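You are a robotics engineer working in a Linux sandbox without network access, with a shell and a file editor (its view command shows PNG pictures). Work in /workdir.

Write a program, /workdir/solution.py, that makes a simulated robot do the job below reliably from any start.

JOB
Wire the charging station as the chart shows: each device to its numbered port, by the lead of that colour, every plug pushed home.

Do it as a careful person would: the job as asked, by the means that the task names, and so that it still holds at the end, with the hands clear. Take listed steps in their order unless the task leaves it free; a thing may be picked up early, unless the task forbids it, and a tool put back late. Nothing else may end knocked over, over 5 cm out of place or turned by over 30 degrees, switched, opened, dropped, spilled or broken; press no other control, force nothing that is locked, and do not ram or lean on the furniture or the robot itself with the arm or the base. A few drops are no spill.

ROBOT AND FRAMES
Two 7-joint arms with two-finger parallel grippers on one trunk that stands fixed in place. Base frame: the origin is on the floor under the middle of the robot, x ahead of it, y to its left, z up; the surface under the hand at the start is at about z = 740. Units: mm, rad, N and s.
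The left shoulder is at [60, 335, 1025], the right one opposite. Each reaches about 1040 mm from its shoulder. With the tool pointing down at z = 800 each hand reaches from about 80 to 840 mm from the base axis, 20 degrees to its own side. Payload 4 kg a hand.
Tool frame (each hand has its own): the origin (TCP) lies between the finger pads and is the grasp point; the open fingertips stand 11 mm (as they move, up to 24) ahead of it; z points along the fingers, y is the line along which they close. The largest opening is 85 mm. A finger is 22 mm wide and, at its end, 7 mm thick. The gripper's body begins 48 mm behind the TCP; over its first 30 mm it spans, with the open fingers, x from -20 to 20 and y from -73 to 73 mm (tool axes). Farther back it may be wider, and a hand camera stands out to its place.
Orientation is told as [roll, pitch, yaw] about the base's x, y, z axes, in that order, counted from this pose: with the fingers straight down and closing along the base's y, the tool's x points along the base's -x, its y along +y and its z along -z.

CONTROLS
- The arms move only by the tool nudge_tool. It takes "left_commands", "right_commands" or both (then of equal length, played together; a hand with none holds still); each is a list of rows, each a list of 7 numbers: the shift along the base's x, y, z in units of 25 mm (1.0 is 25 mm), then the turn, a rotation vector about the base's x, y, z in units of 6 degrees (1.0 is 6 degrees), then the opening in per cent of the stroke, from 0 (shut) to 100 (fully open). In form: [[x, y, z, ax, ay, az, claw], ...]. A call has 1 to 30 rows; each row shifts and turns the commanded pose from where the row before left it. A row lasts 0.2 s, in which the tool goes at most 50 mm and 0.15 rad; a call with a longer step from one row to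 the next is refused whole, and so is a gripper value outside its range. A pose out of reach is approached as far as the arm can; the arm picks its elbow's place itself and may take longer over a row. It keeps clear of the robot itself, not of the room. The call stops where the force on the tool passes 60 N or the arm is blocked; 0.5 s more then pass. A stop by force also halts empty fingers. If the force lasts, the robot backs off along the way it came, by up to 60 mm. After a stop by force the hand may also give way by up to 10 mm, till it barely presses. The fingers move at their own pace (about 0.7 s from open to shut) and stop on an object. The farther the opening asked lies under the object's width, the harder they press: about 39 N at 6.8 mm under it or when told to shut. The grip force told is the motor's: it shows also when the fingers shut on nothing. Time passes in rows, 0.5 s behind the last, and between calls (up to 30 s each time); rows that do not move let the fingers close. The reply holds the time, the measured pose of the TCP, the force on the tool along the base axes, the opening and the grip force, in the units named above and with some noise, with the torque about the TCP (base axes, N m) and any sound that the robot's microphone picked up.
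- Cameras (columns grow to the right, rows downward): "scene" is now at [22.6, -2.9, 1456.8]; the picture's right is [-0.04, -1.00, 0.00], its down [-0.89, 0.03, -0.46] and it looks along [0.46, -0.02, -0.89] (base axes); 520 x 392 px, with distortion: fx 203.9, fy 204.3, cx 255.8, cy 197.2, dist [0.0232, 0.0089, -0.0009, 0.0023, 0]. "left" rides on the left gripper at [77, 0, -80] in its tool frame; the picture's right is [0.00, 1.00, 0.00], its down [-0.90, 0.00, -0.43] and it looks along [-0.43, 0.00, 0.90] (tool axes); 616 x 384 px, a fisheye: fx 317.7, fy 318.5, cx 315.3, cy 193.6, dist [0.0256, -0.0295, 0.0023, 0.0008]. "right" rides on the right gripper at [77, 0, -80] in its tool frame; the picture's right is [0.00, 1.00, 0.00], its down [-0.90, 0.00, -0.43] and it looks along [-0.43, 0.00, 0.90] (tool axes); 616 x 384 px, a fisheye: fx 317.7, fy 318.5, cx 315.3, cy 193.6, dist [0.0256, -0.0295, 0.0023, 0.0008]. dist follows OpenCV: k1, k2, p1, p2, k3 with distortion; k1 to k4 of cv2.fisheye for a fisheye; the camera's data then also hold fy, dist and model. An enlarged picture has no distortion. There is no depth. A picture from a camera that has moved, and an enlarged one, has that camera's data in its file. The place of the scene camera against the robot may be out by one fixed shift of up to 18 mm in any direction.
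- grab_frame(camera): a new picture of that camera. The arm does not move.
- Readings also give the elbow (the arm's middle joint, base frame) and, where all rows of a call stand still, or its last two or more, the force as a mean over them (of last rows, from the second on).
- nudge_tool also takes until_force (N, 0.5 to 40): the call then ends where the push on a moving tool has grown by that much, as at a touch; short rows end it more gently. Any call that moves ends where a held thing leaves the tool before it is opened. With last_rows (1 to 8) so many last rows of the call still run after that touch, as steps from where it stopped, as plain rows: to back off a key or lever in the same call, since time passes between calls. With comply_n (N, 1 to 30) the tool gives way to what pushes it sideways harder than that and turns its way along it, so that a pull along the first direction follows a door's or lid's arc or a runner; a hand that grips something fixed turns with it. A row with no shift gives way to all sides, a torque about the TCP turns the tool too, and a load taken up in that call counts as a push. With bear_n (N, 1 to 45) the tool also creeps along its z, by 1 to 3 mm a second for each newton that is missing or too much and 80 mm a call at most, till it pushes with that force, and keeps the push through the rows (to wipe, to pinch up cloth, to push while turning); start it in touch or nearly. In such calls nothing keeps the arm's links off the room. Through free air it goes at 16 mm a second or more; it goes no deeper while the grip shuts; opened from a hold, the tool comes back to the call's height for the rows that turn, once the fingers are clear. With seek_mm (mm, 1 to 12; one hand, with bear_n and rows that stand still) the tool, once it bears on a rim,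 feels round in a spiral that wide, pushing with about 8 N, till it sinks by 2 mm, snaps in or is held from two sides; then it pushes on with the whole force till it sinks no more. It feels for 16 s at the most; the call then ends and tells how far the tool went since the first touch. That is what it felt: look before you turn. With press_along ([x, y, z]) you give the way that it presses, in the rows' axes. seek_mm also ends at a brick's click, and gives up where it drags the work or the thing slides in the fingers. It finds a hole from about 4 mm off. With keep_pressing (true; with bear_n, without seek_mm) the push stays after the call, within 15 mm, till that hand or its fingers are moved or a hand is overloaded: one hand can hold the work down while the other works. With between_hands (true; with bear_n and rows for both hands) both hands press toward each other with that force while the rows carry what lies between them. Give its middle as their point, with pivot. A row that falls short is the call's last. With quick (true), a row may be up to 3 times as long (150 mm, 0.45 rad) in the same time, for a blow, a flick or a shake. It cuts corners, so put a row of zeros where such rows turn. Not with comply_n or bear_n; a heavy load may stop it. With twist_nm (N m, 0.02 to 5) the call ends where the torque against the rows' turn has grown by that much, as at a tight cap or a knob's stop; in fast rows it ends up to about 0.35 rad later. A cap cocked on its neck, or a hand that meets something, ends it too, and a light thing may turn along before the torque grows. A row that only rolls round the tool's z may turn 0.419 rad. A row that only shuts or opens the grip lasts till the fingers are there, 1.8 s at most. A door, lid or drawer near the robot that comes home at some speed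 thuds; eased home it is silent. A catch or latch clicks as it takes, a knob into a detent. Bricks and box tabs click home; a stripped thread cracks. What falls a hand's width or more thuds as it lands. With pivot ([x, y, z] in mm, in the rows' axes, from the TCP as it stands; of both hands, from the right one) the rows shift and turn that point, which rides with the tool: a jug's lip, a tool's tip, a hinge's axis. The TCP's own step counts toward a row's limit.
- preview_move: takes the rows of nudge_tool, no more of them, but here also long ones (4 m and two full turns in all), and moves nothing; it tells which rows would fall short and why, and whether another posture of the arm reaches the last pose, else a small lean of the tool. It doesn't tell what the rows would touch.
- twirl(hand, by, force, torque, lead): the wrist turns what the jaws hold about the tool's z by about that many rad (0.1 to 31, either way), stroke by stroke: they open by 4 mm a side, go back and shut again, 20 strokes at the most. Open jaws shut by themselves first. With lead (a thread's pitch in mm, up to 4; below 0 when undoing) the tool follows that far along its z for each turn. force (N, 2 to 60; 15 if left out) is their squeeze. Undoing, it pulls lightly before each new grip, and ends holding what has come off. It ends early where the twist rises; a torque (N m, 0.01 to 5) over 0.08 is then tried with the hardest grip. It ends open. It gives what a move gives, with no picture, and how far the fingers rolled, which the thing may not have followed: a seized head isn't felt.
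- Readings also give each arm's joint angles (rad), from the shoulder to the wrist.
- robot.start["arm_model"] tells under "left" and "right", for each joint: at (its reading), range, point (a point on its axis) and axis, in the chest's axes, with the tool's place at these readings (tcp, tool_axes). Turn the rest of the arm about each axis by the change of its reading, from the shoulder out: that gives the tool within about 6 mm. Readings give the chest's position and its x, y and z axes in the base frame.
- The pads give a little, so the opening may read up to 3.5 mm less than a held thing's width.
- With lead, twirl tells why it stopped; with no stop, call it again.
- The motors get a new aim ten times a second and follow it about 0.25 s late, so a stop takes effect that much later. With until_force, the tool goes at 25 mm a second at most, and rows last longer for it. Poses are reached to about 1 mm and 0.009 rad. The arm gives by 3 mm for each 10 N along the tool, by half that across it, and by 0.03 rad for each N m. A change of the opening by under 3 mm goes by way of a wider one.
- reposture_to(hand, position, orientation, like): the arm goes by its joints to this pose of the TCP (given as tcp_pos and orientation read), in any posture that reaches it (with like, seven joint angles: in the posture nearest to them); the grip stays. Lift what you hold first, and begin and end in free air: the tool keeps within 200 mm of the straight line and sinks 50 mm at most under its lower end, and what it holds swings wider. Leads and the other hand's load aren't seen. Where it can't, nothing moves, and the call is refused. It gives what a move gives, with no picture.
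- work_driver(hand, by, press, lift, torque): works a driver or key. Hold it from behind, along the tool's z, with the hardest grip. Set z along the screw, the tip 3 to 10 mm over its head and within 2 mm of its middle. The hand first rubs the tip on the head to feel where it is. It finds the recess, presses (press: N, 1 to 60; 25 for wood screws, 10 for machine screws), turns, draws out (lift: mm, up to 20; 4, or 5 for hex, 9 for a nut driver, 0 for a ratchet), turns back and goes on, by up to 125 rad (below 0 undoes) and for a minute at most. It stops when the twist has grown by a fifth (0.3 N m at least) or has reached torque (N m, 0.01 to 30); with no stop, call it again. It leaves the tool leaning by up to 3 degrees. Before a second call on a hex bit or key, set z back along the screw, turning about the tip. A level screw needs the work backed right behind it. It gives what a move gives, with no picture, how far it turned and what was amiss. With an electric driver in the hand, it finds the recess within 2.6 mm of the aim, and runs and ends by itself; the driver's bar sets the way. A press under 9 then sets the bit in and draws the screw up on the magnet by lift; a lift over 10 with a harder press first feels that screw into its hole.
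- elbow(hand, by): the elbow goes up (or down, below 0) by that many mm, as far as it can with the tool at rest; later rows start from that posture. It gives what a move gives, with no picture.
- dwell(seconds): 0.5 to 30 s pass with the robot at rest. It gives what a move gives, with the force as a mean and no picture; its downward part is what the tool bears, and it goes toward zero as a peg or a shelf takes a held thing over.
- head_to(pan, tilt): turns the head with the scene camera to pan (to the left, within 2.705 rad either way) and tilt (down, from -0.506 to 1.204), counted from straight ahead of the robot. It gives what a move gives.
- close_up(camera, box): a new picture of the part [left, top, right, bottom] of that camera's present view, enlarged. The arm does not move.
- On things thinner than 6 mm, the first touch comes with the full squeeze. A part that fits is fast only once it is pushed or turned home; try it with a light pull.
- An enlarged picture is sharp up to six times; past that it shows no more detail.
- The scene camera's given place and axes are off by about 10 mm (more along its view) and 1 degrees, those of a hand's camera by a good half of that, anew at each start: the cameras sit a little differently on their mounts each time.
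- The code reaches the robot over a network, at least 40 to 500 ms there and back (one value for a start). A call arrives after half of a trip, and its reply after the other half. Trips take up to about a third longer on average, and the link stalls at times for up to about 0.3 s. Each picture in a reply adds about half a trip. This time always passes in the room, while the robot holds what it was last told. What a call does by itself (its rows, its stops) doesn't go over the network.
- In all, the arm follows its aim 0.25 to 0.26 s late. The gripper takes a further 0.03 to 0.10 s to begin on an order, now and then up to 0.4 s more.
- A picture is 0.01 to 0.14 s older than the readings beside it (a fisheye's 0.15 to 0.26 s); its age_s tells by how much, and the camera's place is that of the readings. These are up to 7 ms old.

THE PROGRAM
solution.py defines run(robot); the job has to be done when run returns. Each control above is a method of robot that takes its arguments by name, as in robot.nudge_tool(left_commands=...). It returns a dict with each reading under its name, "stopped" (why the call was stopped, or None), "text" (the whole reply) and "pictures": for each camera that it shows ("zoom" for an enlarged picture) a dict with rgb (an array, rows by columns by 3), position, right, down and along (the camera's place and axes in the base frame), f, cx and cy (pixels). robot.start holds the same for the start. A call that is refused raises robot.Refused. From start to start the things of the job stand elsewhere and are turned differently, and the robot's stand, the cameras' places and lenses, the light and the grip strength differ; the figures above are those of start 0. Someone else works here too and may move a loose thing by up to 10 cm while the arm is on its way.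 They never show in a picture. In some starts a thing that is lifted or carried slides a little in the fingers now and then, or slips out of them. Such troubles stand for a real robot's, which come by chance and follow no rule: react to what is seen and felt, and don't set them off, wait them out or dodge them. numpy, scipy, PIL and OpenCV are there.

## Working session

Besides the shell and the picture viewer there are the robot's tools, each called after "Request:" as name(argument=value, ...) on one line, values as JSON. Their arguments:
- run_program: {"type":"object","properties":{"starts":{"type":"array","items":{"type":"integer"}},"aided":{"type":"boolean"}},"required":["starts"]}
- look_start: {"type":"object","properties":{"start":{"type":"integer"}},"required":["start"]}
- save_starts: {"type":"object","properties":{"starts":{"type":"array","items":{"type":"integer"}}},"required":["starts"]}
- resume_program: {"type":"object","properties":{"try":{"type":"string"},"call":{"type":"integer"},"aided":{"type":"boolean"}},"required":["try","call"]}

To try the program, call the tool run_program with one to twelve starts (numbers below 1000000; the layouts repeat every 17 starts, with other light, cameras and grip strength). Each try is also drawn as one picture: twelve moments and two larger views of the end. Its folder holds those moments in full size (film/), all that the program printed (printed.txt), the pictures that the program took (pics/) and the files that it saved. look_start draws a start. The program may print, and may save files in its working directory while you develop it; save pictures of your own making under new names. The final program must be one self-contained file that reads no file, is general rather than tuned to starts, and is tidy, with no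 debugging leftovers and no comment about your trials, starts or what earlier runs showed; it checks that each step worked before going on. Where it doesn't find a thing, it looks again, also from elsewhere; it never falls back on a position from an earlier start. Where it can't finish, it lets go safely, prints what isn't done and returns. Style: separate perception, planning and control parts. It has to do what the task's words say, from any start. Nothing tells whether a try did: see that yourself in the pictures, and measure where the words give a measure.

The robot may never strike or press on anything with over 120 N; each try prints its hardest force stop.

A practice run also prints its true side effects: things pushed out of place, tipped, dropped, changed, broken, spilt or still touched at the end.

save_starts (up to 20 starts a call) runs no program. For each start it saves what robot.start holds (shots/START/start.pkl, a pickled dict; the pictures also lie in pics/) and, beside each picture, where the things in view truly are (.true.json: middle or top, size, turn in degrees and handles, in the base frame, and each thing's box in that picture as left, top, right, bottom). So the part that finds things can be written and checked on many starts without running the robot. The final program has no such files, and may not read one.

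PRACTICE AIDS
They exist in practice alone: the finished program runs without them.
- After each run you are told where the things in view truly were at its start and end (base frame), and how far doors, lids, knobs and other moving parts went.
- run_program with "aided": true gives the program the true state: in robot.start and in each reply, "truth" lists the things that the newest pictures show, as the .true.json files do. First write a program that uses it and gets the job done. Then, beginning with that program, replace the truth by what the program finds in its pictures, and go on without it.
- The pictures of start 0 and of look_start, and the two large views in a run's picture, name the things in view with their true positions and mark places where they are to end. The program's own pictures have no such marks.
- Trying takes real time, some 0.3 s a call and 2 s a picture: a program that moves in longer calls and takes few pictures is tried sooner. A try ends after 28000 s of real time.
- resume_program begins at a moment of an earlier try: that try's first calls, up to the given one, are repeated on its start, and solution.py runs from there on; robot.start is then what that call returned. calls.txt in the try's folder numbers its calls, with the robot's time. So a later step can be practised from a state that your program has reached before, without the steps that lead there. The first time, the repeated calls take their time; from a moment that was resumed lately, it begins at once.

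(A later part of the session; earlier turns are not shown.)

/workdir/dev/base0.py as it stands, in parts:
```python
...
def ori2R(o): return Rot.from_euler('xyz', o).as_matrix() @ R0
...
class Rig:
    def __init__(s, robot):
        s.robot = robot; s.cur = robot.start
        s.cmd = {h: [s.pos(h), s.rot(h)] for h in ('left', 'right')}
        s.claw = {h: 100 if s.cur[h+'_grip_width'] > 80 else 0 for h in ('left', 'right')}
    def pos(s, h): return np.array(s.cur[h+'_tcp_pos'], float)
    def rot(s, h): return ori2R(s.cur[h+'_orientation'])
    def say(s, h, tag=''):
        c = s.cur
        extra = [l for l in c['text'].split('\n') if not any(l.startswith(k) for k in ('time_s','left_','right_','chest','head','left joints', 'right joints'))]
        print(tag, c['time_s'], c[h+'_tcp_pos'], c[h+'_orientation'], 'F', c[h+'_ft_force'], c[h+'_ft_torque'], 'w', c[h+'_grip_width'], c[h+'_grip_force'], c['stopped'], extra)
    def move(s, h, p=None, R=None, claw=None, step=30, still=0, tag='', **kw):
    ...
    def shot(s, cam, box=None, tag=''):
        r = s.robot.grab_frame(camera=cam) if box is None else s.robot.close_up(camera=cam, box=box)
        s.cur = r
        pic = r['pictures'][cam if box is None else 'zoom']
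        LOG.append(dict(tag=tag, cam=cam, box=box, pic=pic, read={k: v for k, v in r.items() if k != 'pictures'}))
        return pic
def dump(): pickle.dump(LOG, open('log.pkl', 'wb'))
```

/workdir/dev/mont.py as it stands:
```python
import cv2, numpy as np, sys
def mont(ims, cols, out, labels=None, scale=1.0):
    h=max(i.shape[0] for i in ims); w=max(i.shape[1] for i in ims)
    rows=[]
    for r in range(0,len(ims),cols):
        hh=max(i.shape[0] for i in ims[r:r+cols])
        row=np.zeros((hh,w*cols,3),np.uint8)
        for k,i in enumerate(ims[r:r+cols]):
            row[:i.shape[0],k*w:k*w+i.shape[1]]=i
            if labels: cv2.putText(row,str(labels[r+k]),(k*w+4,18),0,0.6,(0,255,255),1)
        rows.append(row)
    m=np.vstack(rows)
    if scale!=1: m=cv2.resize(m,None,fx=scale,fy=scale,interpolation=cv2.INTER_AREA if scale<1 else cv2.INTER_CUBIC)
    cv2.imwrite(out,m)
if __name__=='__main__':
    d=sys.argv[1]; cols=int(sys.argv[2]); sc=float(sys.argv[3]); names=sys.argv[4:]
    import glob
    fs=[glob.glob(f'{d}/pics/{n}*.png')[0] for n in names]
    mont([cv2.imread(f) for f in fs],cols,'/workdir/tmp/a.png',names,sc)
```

```bash
cd /workdir; cat dev/base0.py > solution.py; cat >> solution.py <<'EOF'
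def run(robot):
    g = Rig(robot); h = 'left'
    g.cmd[h] = [np.array([460., 75, 790.3]), ori2R([0,0,0])]
    def tr(): print([(t['centre'], t['yaw'], t['tilt']) for t in g.cur['truth'] if t['name'] in ('yellow plug', 'power bank')])
    g.move(h, [464, 75, 789.6], tag='near', still=1)
    g.move(h, [476, 75, 789.6], tag='in', step=4, still=2)
    for i in range(12):
        g.move(h, g.cmd[h][0]+[2,0,0], tag='in %d'%i, still=2)
        if abs(g.cur[h+'_ft_force'][0]) > 26: break
    g.shot(h, [265,250,365,350], tag='in'); tr()
    g.move(h, [474, 75, 789.6], tag='rel', step=5, still=2)
    for i in range(7):
        g.move(h, g.cmd[h][0]-[2,0,0], tag='out %d'%i, still=2)
    g.shot(h, [265,250,365,350], tag='out'); tr()
    for dy, dz in ((1,0),(1.8,0),(0,0.7),(0,-0.7),(0,1.4),(0,-1.4)):
        g.move(h, [458, 75+dy, 789.6+dz], tag='back', still=0)
        g.move(h, [464, 75+dy, 789.6+dz], tag='near %s %s'%(dy,dz), step=3, still=0)
        g.move(h, [476, 75+dy, 789.6+dz], tag='   in', step=3, still=2)
    g.move(h, [458, 75, 789.6], tag='back', still=0)
    g.shot(h, [265,250,365,350], tag='out'); tr()
    dump()
EOF
```

```text
(no output)
```

Request:
resume_program(try="004_start0", call=29, aided=true)

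```text
start 0: the program ran to its end; ended at 79 s after 41 calls; force stops 0; side effects: ch yellow lead a is still touched; picture: runs/006_start0/film.png
truly, at the start (base frame, mm): red lead middle [265.0, -112.0, 745.0]; red plug middle [348.0, -22.0, 744.0], turned -57.0 degrees; red plug middle [380.0, -76.0, 745.0], turned -58.0 degrees; blue lead middle [308.0, -244.0, 742.0]; blue plug middle [427.0, -261.0, 744.0], turned -112.0 degrees; blue plug middle [406.0, -313.0, 744.0], turned -112.0 degrees; yellow lead middle [325.0, 72.0, 742.0]; yellow plug middle [445.0, 73.0, 744.0], turned -103.0 degrees; yellow plug middle [433.0, 18.0, 744.0], turned -103.0 degrees; green lead middle [298.0, -110.0, 742.0]; green plug middle [417.0, -126.0, 744.0], turned -112.0 degrees; green plug middle [395.0, -179.0, 744.0], turned -109.0 degrees; pocket router middle [539.0, -295.0, 768.0], turned -90.0 degrees; power bank middle [540.0, 75.0, 768.0], turned -90.0 degrees; loan phone middle [562.0, 175.0, 768.0], turned -90.0 degrees; travel speaker middle [533.0, -195.0, 775.0], turned -90.0 degrees
truly, at the end (base frame, mm): red lead middle [265.0, -112.0, 745.0]; red plug middle [348.0, -22.0, 744.0], turned -57.0 degrees; red plug middle [380.0, -76.0, 745.0], turned -58.0 degrees; blue lead middle [308.0, -244.0, 742.0]; blue plug middle [427.0, -261.0, 744.0], turned -112.0 degrees; blue plug middle [406.0, -313.0, 744.0], turned -112.0 degrees; yellow lead middle [337.0, 71.0, 747.0]; yellow plug middle [462.0, 75.0, 768.0], turned -90.0 degrees; yellow plug middle [437.0, 16.0, 744.0], turned -100.0 degrees; green lead middle [298.0, -110.0, 742.0]; green plug middle [417.0, -126.0, 744.0], turned -112.0 degrees; green plug middle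 [395.0, -179.0, 744.0], turned -109.0 degrees; power bank middle [539.0, 76.0, 768.0], turned -90.0 degrees; loan phone middle [562.0, 175.0, 768.0], turned -90.0 degrees; travel speaker middle [533.0, -195.0, 775.0], turned -90.0 degrees; cover frame middle [410.0, 360.0, 747.0], turned -87.0 degrees
0] [0.0, 0.02, 0.02] w 12.6 38.4 None []
out 6 54.3 [459.8, 75.6, 789.3] [0.002, -0.002, 0.0] F [0.2, 0.1, -0.5] [0.02, -0.03, 0.0] w 12.6 38.0 None []
[([463.0, 76.0, 768.0], -90.0, 90), ([436.0, 16.0, 744.0], -98.0, 90), ([539.0, 76.0, 768.0], -90.0, 0)]
back 55.5 [457.7, 76.7, 789.3] [0.002, -0.002, 0.0] F [-0.3, 0.3, 0.0] [0.02, 0.01, 0.0] w 12.6 38.9 None []
near 1 0 56.5 [464.1, 76.6, 789.4] [0.002, 0.0, 0.0] F [-0.4, 0.3, -0.3] [-0.03, 0.04, 0.0] w 12.6 38.7 None []
   in 58.4 [470.8, 76.0, 789.5] [0.004, 0.009, -0.003] F [-8.2, 1.0, 4.0] [0.0, 0.11, 0.03] w 12.6 38.8 None []
back 59.3 [459.2, 77.4, 789.1] [0.0, -0.003, -0.002] F [-0.8, 0.2, 1.1] [0.02, -0.01, -0.01] w 12.6 38.7 None []
near 1.8 0 60.4 [464.1, 76.8, 788.6] [0.0, 0.0, 0.0] F [-0.8, -0.2, -0.4] [-0.01, 0.01, 0.0] w 12.6 38.5 None []
   in 62.2 [470.8, 76.3, 789.7] [0.002, 0.01, -0.004] F [-9.0, 0.3, 3.6] [0.01, 0.14, -0.04] w 12.6 39.1 None []
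back 63.1 [458.3, 75.7, 791.1] [0.002, -0.004, 0.0] F [-0.2, 0.0, 0.3] [-0.02, 0.04, -0.03] w 12.6 38.5 None []
near 0 0.7 64.2 [464.1, 75.6, 790.5] [0.002, 0.0, 0.0] F [0.2, 0.6, -0.4] [-0.01, -0.01, 0.03] w 12.6 39.0 None []
   in 66.1 [470.7, 75.2, 789.8] [0.003, 0.011, -0.003] F [-7.7, 2.0, 1.1] [0.02, 0.15, 0.01] w 12.6 39.2 None []
back 67.0 [458.1, 75.9, 788.9] [0.002, -0.004, -0.002] F [-0.7, 0.7, -0.3] [-0.03, 0.0, -0.04] w 12.6 38.7 None []
near 0 -0.7 68.1 [463.7, 75.6, 788.3] [0.002, 0.0, 0.0] F [0.3, -0.6, -0.8] [0.01, 0.0, 0.02] w 12.6 39.0 None []
   in 70.0 [471.0, 75.2, 789.7] [0.002, 0.009, -0.004] F [-9.5, -0.3, 5.7] [0.02, 0.08, 0.0] w 12.6 38.5 None []
back 70.9 [459.3, 76.1, 791.5] [0.002, -0.004, 0.0] F [0.6, 0.0, -0.9] [0.0, 0.0, 0.0] w 12.6 38.5 None []
near 0 1.4 72.0 [465.1, 75.7, 790.9] [0.001, 0.0, 0.0] F [0.2, -0.4, -0.6] [0.01, 0.03, 0.03] w 12.6 38.6 None []
   in 73.9 [471.1, 75.0, 789.8] [0.003, 0.012, -0.003] F [-8.8, 1.2, 1.1] [0.01, 0.19, 0.02] w 12.6 39.2 None []
back 74.9 [458.6, 75.4, 787.4] [0.0, -0.002, 0.0] F [-0.5, 0.1, -0.2] [0.0, -0.01, 0.0] w 12.6 38.5 None []
near 0 -1.4 76.0 [464.2, 75.4, 787.4] [0.002, 0.0, 0.0] F [0.9, 0.4, -0.7] [-0.02, -0.01, 0.01] w 12.6 38.9 None []
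   in 77.9 [471.2, 74.7, 789.1] [0.004, 0.009, -0.003] F [-10.9, 1.0, 5.3] [0.02, 0.08, 0.0] w 12.6 38.8 None []
back 78.8 [458.3, 75.4, 789.5] [0.002, -0.002, 0.0] F [0.6, -0.7, 0.0] [-0.02, -0.01, 0.02] w 12.6 39.2 None []
[([462.0, 75.0, 768.0], -90.0, 91), ([437.0, 16.0, 744.0], -100.0, 90), ([539.0, 76.0, 768.0], -90.0, 0)]
```

```bash
cd /workdir; d=$(ls -d runs/* | tail -1); cat $d/printed.txt | cut -c1-200 | head -22; ls $d/pics | grep -v json
```

```text
near 29.8 [464.2, 75.2, 789.9] [-0.001, 0.0, -0.005] F [-0.4, -0.5, 0.1] [-0.01, 0.01, 0.0] w 12.6 39.2 None []
in 31.5 [471.0, 74.8, 789.8] [0.002, 0.011, -0.005] F [-9.9, 0.5, 4.3] [-0.02, 0.14, 0.04] w 12.6 38.7 None []
in 0 32.8 [471.7, 74.7, 789.8] [0.004, 0.013, -0.005] F [-10.1, 0.9, 3.0] [0.01, 0.12, 0.01] w 12.6 38.5 None []
in 1 34.0 [474.7, 75.0, 789.8] [0.005, 0.011, -0.003] F [-8.2, 0.8, 3.1] [0.04, 0.13, 0.04] w 12.6 39.3 None ['heard: snap']
in 2 35.3 [475.1, 74.9, 789.8] [0.005, 0.014, -0.003] F [-11.1, 1.1, 4.4] [0.03, 0.14, 0.07] w 12.6 38.7 None []
in 3 36.6 [475.2, 74.9, 789.9] [0.007, 0.018, -0.005] F [-13.7, 0.7, 4.8] [0.03, 0.22, 0.04] w 12.6 38.8 None []
in 4 37.9 [475.4, 74.7, 790.0] [0.008, 0.021, -0.005] F [-17.7, 3.0, 6.0] [0.07, 0.28, 0.07] w 12.6 38.7 None []
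in 5 39.2 [475.5, 74.7, 790.1] [0.008, 0.024, -0.005] F [-21.7, 3.2, 7.8] [0.1, 0.32, 0.09] w 12.6 38.7 None []
in 6 40.5 [475.6, 74.7, 790.1] [0.01, 0.028, -0.007] F [-22.6, 3.8, 8.1] [0.08, 0.33, 0.09] w 12.6 38.5 None []
in 7 41.8 [475.7, 74.7, 790.2] [0.009, 0.031, -0.009] F [-24.9, 3.0, 8.6] [0.05, 0.43, 0.05] w 12.6 38.8 None []
in 8 43.1 [475.8, 74.6, 790.2] [0.011, 0.035, -0.009] F [-28.6, 3.3, 9.7] [0.07, 0.43, 0.1] w 12.6 38.9 None []
[([479.0, 75.0, 768.0], -90.0, 88), ([436.0, 16.0, 744.0], -98.0, 90), ([540.0, 75.0, 768.0], -90.0, 0)]
rel 45.3 [474.1, 75.3, 789.4] [0.002, -0.002, 0.0] F [0.7, -0.2, 0.2] [0.02, 0.02, 0.01] w 12.6 38.6 None []
out 0 46.6 [473.8, 75.3, 789.3] [0.0, -0.005, 0.0] F [3.5, -0.8, -1.3] [-0.01, 0.0, -0.03] w 12.6 38.9 None []
out 1 47.9 [473.6, 75.3, 789.3] [-0.002, -0.009, 0.002] F [6.7, 0.0, -2.1] [0.01, -0.07, 0.01] w 12.6 38.6 None []
out 2 49.1 [473.6, 75.2, 789.2] [-0.002, -0.011, 0.002] F [7.1, -0.6, -1.9] [0.01, -0.09, 0.02] w 12.6 38.8 None []
out 3 50.4 [472.4, 75.4, 789.4] [-0.002, -0.012, 0.004] F [9.1, -0.9, -3.6] [-0.02, -0.15, 0.0] w 12.6 39.1 None []
out 4 51.7 [464.5, 75.4, 789.6] [0.002, 0.0, 0.0] F [0.3, 0.0, 0.1] [-0.02, 0.01, -0.04] w 12.6 38.7 None ['heard: pop']
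out 5 53.0 [462.5, 75.7, 789.5] [0.002, -0.002, 0.0] F [0.9, 1.2, -1.0] [0.0, 0.02, 0.02] w 12.6 38.4 None []
out 6 54.3 [459.8, 75.6, 789.3] [0.002, -0.002, 0.0] F [0.2, 0.1, -0.5] [0.02, -0.03, 0.0] w 12.6 38.0 None []
[([463.0, 76.0, 768.0], -90.0, 90), ([436.0, 16.0, 744.0], -98.0, 90), ([539.0, 76.0, 768.0], -90.0, 0)]
back 55.5 [457.7, 76.7, 789.3] [0.002, -0.002, 0.0] F [-0.3, 0.3, 0.0] [0.02, 0.01, 0.0] w 12.6 38.9 None []
036_zoom.png
050_zoom.png
061_zoom.png
085_zoom.png
```

```bash
cd /workdir; python3 dev/mont.py runs/006_start0 3 0.7 036 050 061; cat dev/base0.py > solution.py; cat >> solution.py <<'EOF'
def wrap(a): return (a+np.pi)%(2*np.pi)-np.pi
def path(g, h, wps, step=45, still=0, tag='', **kw):
    rows=[]; p0, Rc = g.cmd[h]
    for p, R, claw, st in wps:
        p=np.array(p,float)
        if np.isscalar(R):
            y0=g.yaw[h]; rv=np.array([0,0,R-y0]); g.yaw[h]=R; R=ori2R([0,0,R])
        else: rv = Rot.from_matrix(R @ Rc.T).as_rotvec()
        d = p - p0
        n = int(max(1, np.ceil(np.linalg.norm(d)/st), np.ceil(np.linalg.norm(rv)/0.14)))
        rows += [[float(v) for v in list(d/n/25) + list(np.degrees(rv)/n/6) + [claw]]]*n
        p0, Rc = p, R; g.claw[h]=claw
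    rows += [[0]*6+[g.claw[h]]]*still
    for i in range(0,len(rows),30):
        g.cur = g.robot.nudge_tool(**{h+'_commands': rows[i:i+30]}, **kw)
        if g.cur['stopped']: break
    g.cmd[h]=[p0,Rc]
    if g.cur['stopped']: g.cmd[h] = [g.pos(h), g.rot(h)]
    g.say(h, tag)
def run(robot):
    g = Rig(robot); g.yaw={'left':0,'right':0}
    T = {t['name']: t for t in robot.start['truth']}
    xf = T['power bank']['centre'][0]-50; y0 = T['power bank']['centre'][1]-135
    park = {'left':[300,450,960],'right':[300,-450,960]}
    for h in park: path(g,h,[(park[h],0,28,45)],tag='park')
    g.cur = robot.head_to(pan=float(np.arctan2(y0,xf-100)), tilt=float(np.arctan2(715,xf-130)))
    sc = g.shot('scene'); f=sc['f']; cx,cy=sc['cx'],sc['cy']
    def look(tag):
        g.shot('scene',[cx-0.5*f,cy-0.36*f,cx+0.5*f,cy+0.39*f],tag=tag)
        return [t for t in g.cur['truth'] if 'plug' in t['name']]
    jobs=[('green',-235),('green',-17),('yellow',-51),('yellow',-135),('red',235),('red',17),('blue',51),('blue',135)]
    try:
      for col,v in jobs:
        pl=[t for t in look(col) if t['name']==col+' plug' and not (t['centre'][2]>760 and t['centre'][0]>xf-20)]
        print('##',col,v,[(t['centre'],t['yaw'],t['tilt']) for t in pl])
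        if not pl: continue
        t=min(pl,key=lambda t:abs(t['centre'][1]-(y0+v)))
        c=np.array(t['centre']); port=np.array([xf,y0+v,768.])
        yaw=wrap(np.radians(t['yaw']+90))
        def cost(h):
            sh=np.array([60,335 if h=='left' else -335]); s=1 if h=='left' else -1
            return max(np.linalg.norm(c[:2]-sh),np.linalg.norm(port[:2]-sh)-10)+(200 if s*yaw<-1.2 else 0)
        h=min(park,key=cost); print('hand',h,cost(h))
        ax=np.array([np.cos(yaw),np.sin(yaw),0]); p=c-4*ax
        path(g,h,[([p[0],p[1],830],yaw,28,45)],still=1,tag='above')
        g.shot(h,[165,60,465,360],tag='above')
        path(g,h,[([p[0],p[1],775],yaw,28,25)],tag='low')
        path(g,h,[([p[0],p[1],758],yaw,28,2)],tag='touch',until_force=3)
        q=g.pos(h); q[2]+=1.5
        path(g,h,[(q,yaw,28,5),(q,yaw,0,5)],still=2,tag='shut')
        off=g.pos(h)[2]-c[2]
        pre=np.array([xf-23-12,port[1],768+off])
        path(g,h,[(q+[0,0,70],yaw,0,20),(pre+[-40,0,50],0,0,25),(pre+[-10,0,0],0,0,20),(pre,0,0,10)],still=1,tag='carry')
        g.shot(h,[255,225,375,345],tag='front')
        e=pre-g.pos(h); e[0]=0
        path(g,h,[(pre+e+[8,0,0],0,0,8),(pre+e+[33,0,0],0,0,4)],still=2,tag='push')
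        path(g,h,[(g.pos(h)+[-0.8,0,0],0,0,10)],still=1,tag='relax')
        g.shot(h,[255,225,375,345],tag='home')
        path(g,h,[(g.cmd[h][0],0,26,10)],still=1,tag='open')
        path(g,h,[(g.cmd[h][0]+[0,0,60],0,26,30),(park[h],0,28,45)],tag='park')
      print(look('end'))
    finally: dump()
EOF
```

```text
(no output)
```

View /workdir/tmp/a.png

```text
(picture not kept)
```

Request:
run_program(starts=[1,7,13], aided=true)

```text
start 1: the program crashed; ended at 21 s after 12 calls; force stops 0; side effects: ch green lead b is still touched; picture: runs/007_start1/film.png
truly, at the start (base frame, mm): red lead middle [312.0, -16.0, 742.0]; red plug middle [411.0, 45.0, 744.0], turned -73.0 degrees; red plug middle [436.0, -5.0, 744.0], turned -75.0 degrees; blue lead middle [374.0, -288.0, 742.0]; blue plug middle [482.0, -238.0, 744.0], turned -79.0 degrees; blue plug middle [493.0, -293.0, 744.0], turned -79.0 degrees; yellow lead middle [379.0, 158.0, 742.0]; yellow plug middle [488.0, 207.0, 744.0], turned -79.0 degrees; yellow plug middle [499.0, 152.0, 744.0], turned -79.0 degrees; green lead middle [300.0, -34.0, 745.0]; green plug middle [431.0, -49.0, 744.0], turned -100.0 degrees; green plug middle [383.0, -102.0, 744.0], turned -105.0 degrees; pocket router middle [589.0, -245.0, 768.0], turned -90.0 degrees; travel speaker middle [583.0, -145.0, 775.0], turned -90.0 degrees; power bank middle [590.0, 125.0, 768.0], turned -90.0 degrees; loan phone middle [612.0, 225.0, 768.0], turned -90.0 degrees
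truly, at the end (base frame, mm): red lead middle [312.0, -17.0, 742.0]; red plug middle [410.0, 45.0, 744.0], turned -73.0 degrees; red plug middle [436.0, -5.0, 744.0], turned -75.0 degrees; blue lead middle [374.0, -288.0, 742.0]; blue plug middle [482.0, -238.0, 744.0], turned -79.0 degrees; blue plug middle [493.0, -293.0, 744.0], turned -79.0 degrees; yellow lead middle [379.0, 158.0, 742.0]; yellow plug middle [488.0, 207.0, 744.0], turned -79.0 degrees; yellow plug middle [499.0, 152.0, 744.0], turned -79.0 degrees; green lead middle [376.0, -189.0, 748.0]; green plug middle [440.0, -57.0, 744.0], turned -46.0 degrees; green plug middle [511.0, -246.0, 768.0], turned -90.0 degrees; pocket router middle [589.0, -245.0, 768.0], turned -90.0 degrees; travel speaker middle [583.0, -145.0, 775.0], turned -90.0 degrees; cover frame middle [330.0, 410.0, 747.0], turned -92.0 degrees; switch module middle [296.0, 551.0, 752.0], turned -93.0 degrees
park 3.8 [299.3, 452.6, 962.0] [-0.007, -0.005, 0.0] F [0.0, 0.0, 0.3] [0.02, -0.03, 0.03] w 24.0 0.1 None []
park 6.0 [300.4, -448.5, 960.0] [-0.002, -0.004, 0.002] F [-0.1, 0.1, 0.3] [0.0, 0.02, 0.04] w 23.7 0.0 None []
## green -235 [([431.0, -49.0, 744.0], -100.0, 88), ([383.0, -102.0, 744.0], -105.0, 90)]
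hand right 478.3646178829912
above 10.8 [378.3, -98.5, 831.0] [-0.004, -0.004, -0.262] F [-0.2, -0.3, 0.1] [-0.02, 0.0, 0.01] w 23.7 0.0 None []
low 12.4 [378.1, -100.3, 775.8] [-0.004, -0.002, -0.262] F [0.4, -0.1, 0.2] [0.01, -0.03, -0.01] w 23.7 0.0 None []
touch 14.7 [378.2, -100.0, 764.3] [-0.002, -0.004, -0.262] F [0.0, -1.1, 0.3] [0.01, 0.02, -0.01] w 23.7 0.1 stopped in row 8 (right hand): the force on the tool changed by as much as was asked; the commanded pose now lies on the row's line, as far along as the tool got ["stopped in row 8 (right hand): the force on the tool changed by as much as was asked; the commanded pose now lies on the row's line, as far along as the tool got"]
shut 16.4 [378.4, -100.1, 765.9] [-0.002, -0.004, -0.262] F [0.5, 0.9, 0.0] [-0.04, -0.04, -0.01] w 12.5 42.2 None []
carry 20.3 [505.2, -246.5, 788.9] [0.002, 0.002, -0.005] F [-0.4, 0.6, 0.8] [0.01, -0.01, -0.01] w 12.5 41.5 None []
Traceback (most recent call last):
  File "solution.py", line 91, in run
    e=pre-g.pos(h); e[0]=0
          ~~~~~^^^
  File "solution.py", line 13, in pos
    def pos(s, h): return np.array(s.cur[h+'_tcp_pos'], float)
                                   ~~~~~^^^^^^^^^^^^^^
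KeyError: 'right_tcp_pos'

start 7: the program crashed; ended at 20 s after 12 calls; force stops 0; side effects: ch green lead b is still touched; picture: runs/007_start7/film.png
truly, at the start (base frame, mm): red lead middle [310.0, 57.0, 742.0]; red plug middle [427.0, 86.0, 744.0], turned -89.0 degrees; red plug middle [428.0, 30.0, 744.0], turned -89.0 degrees; blue lead middle [258.0, -240.0, 742.0]; blue plug middle [347.0, -160.0, 744.0], turned -62.0 degrees; blue plug middle [374.0, -209.0, 744.0], turned -62.0 degrees; yellow lead middle [293.0, 259.0, 742.0]; yellow plug middle [411.0, 235.0, 744.0], turned -115.0 degrees; yellow plug middle [388.0, 185.0, 744.0], turned -115.0 degrees; green lead middle [311.0, -58.0, 742.0]; green plug middle [427.0, -86.0, 744.0], turned -117.0 degrees; green plug middle [402.0, -136.0, 744.0], turned -117.0 degrees; pocket router middle [539.0, -245.0, 768.0], turned -90.0 degrees; travel speaker middle [533.0, -145.0, 775.0], turned -90.0 degrees; power bank middle [540.0, 125.0, 768.0], turned -90.0 degrees; loan phone middle [562.0, 225.0, 768.0], turned -90.0 degrees
truly, at the end (base frame, mm): red lead middle [310.0, 57.0, 742.0]; red plug middle [427.0, 86.0, 744.0], turned -89.0 degrees; red plug middle [428.0, 30.0, 744.0], turned -89.0 degrees; blue lead middle [258.0, -240.0, 742.0]; blue plug middle [347.0, -160.0, 744.0], turned -62.0 degrees; blue plug middle [374.0, -209.0, 744.0], turned -62.0 degrees; yellow lead middle [293.0, 259.0, 742.0]; yellow plug middle [411.0, 235.0, 744.0], turned -115.0 degrees; yellow plug middle [388.0, 185.0, 744.0], turned -115.0 degrees; green lead middle [335.0, -187.0, 749.0]; green plug middle [433.0, -94.0, 744.0], turned -68.0 degrees; green plug middle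 [458.0, -247.0, 768.0], turned -90.0 degrees; pocket router middle [539.0, -245.0, 768.0], turned -90.0 degrees; travel speaker middle [533.0, -145.0, 775.0], turned -90.0 degrees; cover frame middle [280.0, 410.0, 747.0], turned -92.0 degrees; wide rocker middle [332.0, 518.0, 744.0], turned -93.0 degrees
park 3.5 [299.5, 449.4, 957.4] [-0.005, -0.002, 0.0] F [0.6, -0.5, -0.3] [0.05, 0.03, 0.02] w 24.0 0.1 None []
park 6.1 [297.7, -448.3, 959.9] [-0.002, 0.0, 0.002] F [-0.2, 0.3, 0.6] [-0.02, -0.02, -0.02] w 24.2 0.2 None []
## green -235 [([427.0, -86.0, 744.0], -117.0, 90), ([402.0, -136.0, 744.0], -117.0, 90)]
hand right 429.31765272977594
above 9.9 [398.6, -133.4, 830.0] [0.002, -0.003, -0.471] F [-0.1, 0.5, -0.4] [0.0, 0.03, 0.01] w 24.2 0.0 None []
low 11.4 [397.9, -133.4, 773.8] [0.0, -0.002, -0.471] F [0.2, -1.3, -0.2] [0.01, 0.01, -0.01] w 24.2 0.1 None []
touch 13.6 [399.6, -133.4, 763.9] [0.0, -0.002, -0.471] F [0.4, 0.1, 1.2] [-0.03, 0.03, 0.0] w 24.2 0.0 stopped in row 8 (right hand): the force on the tool changed by as much as was asked; the commanded pose now lies on the row's line, as far along as the tool got ["stopped in row 8 (right hand): the force on the tool changed by as much as was asked; the commanded pose now lies on the row's line, as far along as the tool got"]
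shut 16.2 [397.7, -134.5, 765.2] [0.002, -0.002, -0.471] F [0.0, -0.3, 0.0] [-0.01, 0.0, -0.01] w 12.4 42.3 None []
carry 19.6 [453.9, -247.3, 789.0] [0.002, -0.002, -0.004] F [0.3, -0.4, -0.2] [-0.03, 0.0, 0.01] w 12.4 42.9 None []
Traceback (most recent call last):
  File "solution.py", line 91, in run
    e=pre-g.pos(h); e[0]=0
          ~~~~~^^^
  File "solution.py", line 13, in pos
    def pos(s, h): return np.array(s.cur[h+'_tcp_pos'], float)
                                   ~~~~~^^^^^^^^^^^^^^
KeyError: 'right_tcp_pos'

start 13: the program crashed; ended at 20 s after 12 calls; force stops 0; side effects: ch green lead b is still touched; picture: runs/007_start13/film.png
truly, at the start (base frame, mm): red lead middle [333.0, -125.0, 743.0]; red plug middle [418.0, -39.0, 744.0], turned -57.0 degrees; red plug middle [445.0, -86.0, 744.0], turned -60.0 degrees; blue lead middle [316.0, -313.0, 742.0]; blue plug middle [436.0, -318.0, 744.0], turned -106.0 degrees; blue plug middle [420.0, -372.0, 744.0], turned -106.0 degrees; yellow lead middle [302.0, -20.0, 742.0]; yellow plug middle [382.0, 70.0, 744.0], turned -55.0 degrees; yellow plug middle [414.0, 24.0, 744.0], turned -55.0 degrees; green lead middle [315.0, -180.0, 743.0]; green plug middle [436.0, -198.0, 744.0], turned -109.0 degrees; green plug middle [411.0, -247.0, 744.0], turned -112.0 degrees; travel speaker middle [533.0, -245.0, 775.0], turned -90.0 degrees; pocket router middle [539.0, -345.0, 768.0], turned -90.0 degrees; power bank middle [540.0, 25.0, 768.0], turned -90.0 degrees; loan phone middle [562.0, 125.0, 768.0], turned -90.0 degrees
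truly, at the end (base frame, mm): red lead middle [346.0, -149.0, 743.0]; red plug middle [412.0, -45.0, 744.0], turned -47.0 degrees; red plug middle [446.0, -88.0, 744.0], turned -46.0 degrees; blue lead middle [316.0, -313.0, 742.0]; blue plug middle [436.0, -318.0, 744.0], turned -106.0 degrees; blue plug middle [420.0, -372.0, 744.0], turned -106.0 degrees; yellow lead middle [302.0, -20.0, 742.0]; yellow plug middle [382.0, 70.0, 744.0], turned -55.0 degrees; yellow plug middle [414.0, 24.0, 744.0], turned -55.0 degrees; green lead middle [349.0, -259.0, 750.0]; green plug middle [463.0, -195.0, 744.0], turned -93.0 degrees; green plug middle [458.0, -345.0, 770.0], turned -90.0 degrees; pocket router middle [539.0, -345.0, 768.0], turned -90.0 degrees; travel speaker middle [533.0, -245.0, 775.0], turned -90.0 degrees; switch module middle [246.0, 451.0, 752.0], turned -93.0 degrees; wide rocker middle [332.0, 418.0, 744.0], turned -93.0 degrees
park 4.2 [300.8, 449.5, 960.7] [-0.003, -0.005, 0.0] F [0.3, 0.9, 0.1] [-0.01, -0.06, -0.02] w 24.1 0.0 None []
park 6.3 [299.8, -448.2, 960.1] [-0.002, 0.0, 0.0] F [0.6, -1.0, 0.3] [-0.03, -0.05, -0.02] w 23.7 0.1 None []
## green -235 [([436.0, -198.0, 744.0], -109.0, 89), ([411.0, -247.0, 744.0], -112.0, 90)]
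hand right 420.11626335213134
above 10.6 [408.3, -245.7, 830.9] [0.004, 0.004, -0.384] F [-0.1, -0.2, 0.1] [0.0, 0.04, 0.0] w 23.7 0.0 None []
low 12.3 [408.3, -245.5, 775.5] [0.002, 0.0, -0.384] F [0.0, 0.7, 0.1] [0.04, 0.03, 0.0] w 23.7 0.1 None []
touch 14.6 [407.4, -245.2, 763.9] [0.002, -0.002, -0.384] F [0.4, 0.8, 1.6] [-0.01, 0.01, 0.01] w 23.7 0.1 stopped in row 8 (right hand): the force on the tool changed by as much as was asked; the commanded pose now lies on the row's line, as far along as the tool got ["stopped in row 8 (right hand): the force on the tool changed by as much as was asked; the commanded pose now lies on the row's line, as far along as the tool got"]
shut 16.4 [407.1, -245.8, 765.4] [0.002, -0.002, -0.384] F [-0.3, 0.5, 0.0] [-0.02, 0.01, -0.01] w 12.4 31.7 None []
carry 19.9 [454.0, -345.0, 790.0] [-0.002, -0.003, -0.002] F [-1.1, 0.4, 0.6] [0.01, -0.02, 0.0] w 12.4 32.2 None []
Traceback (most recent call last):
  File "solution.py", line 91, in run
    e=pre-g.pos(h); e[0]=0
          ~~~~~^^^
  File "solution.py", line 13, in pos
    def pos(s, h): return np.array(s.cur[h+'_tcp_pos'], float)
                                   ~~~~~^^^^^^^^^^^^^^
KeyError: 'right_tcp_pos'
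```

```bash
cd /workdir; for d in $(ls -d runs/* | tail -3); do echo $d; grep -E '^(##|hand|shut|push|touch)' $d/printed.txt | sed -e "s/stopped in row.*//" | cut -c1-170; done
```

```text
runs/007_start1
## green -235 [([431.0, -49.0, 744.0], -100.0, 88), ([383.0, -102.0, 744.0], -105.0, 90)]
hand right 478.3646178829912
touch 14.7 [378.2, -100.0, 764.3] [-0.002, -0.004, -0.262] F [0.0, -1.1, 0.3] [0.01, 0.02, -0.01] w 23.7 0.1 
shut 16.4 [378.4, -100.1, 765.9] [-0.002, -0.004, -0.262] F [0.5, 0.9, 0.0] [-0.04, -0.04, -0.01] w 12.5 42.2 None []
runs/007_start13
## green -235 [([436.0, -198.0, 744.0], -109.0, 89), ([411.0, -247.0, 744.0], -112.0, 90)]
hand right 420.11626335213134
touch 14.6 [407.4, -245.2, 763.9] [0.002, -0.002, -0.384] F [0.4, 0.8, 1.6] [-0.01, 0.01, 0.01] w 23.7 0.1 
shut 16.4 [407.1, -245.8, 765.4] [0.002, -0.002, -0.384] F [-0.3, 0.5, 0.0] [-0.02, 0.01, -0.01] w 12.4 31.7 None []
runs/007_start7
## green -235 [([427.0, -86.0, 744.0], -117.0, 90), ([402.0, -136.0, 744.0], -117.0, 90)]
hand right 429.31765272977594
touch 13.6 [399.6, -133.4, 763.9] [0.0, -0.002, -0.471] F [0.4, 0.1, 1.2] [-0.03, 0.03, 0.0] w 24.2 0.0 
shut 16.2 [397.7, -134.5, 765.2] [0.002, -0.002, -0.471] F [0.0, -0.3, 0.0] [-0.01, 0.0, -0.01] w 12.4 42.3 None []
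```

```bash
cd /workdir; sed -i 's/^        s.cur = r$/        s.cur = {**s.cur, **r}/' solution.py dev/base0.py; sed -i "s/read={k: v for k, v in r.items() if k != 'pictures'}/read={k: v for k, v in s.cur.items() if k != 'pictures'}/" solution.py dev/base0.py; sed -i "s/^        print(tag, c\['time_s'\]/        extra = [e for e in extra if not e.startswith('stopped')]\n        print(tag, c['time_s']/; s/c\['stopped'\], extra/str(c['stopped'])[:60], extra/" solution.py dev/base0.py; cp solution.py dev/exp_naive.py
```

```text
(no output)
```

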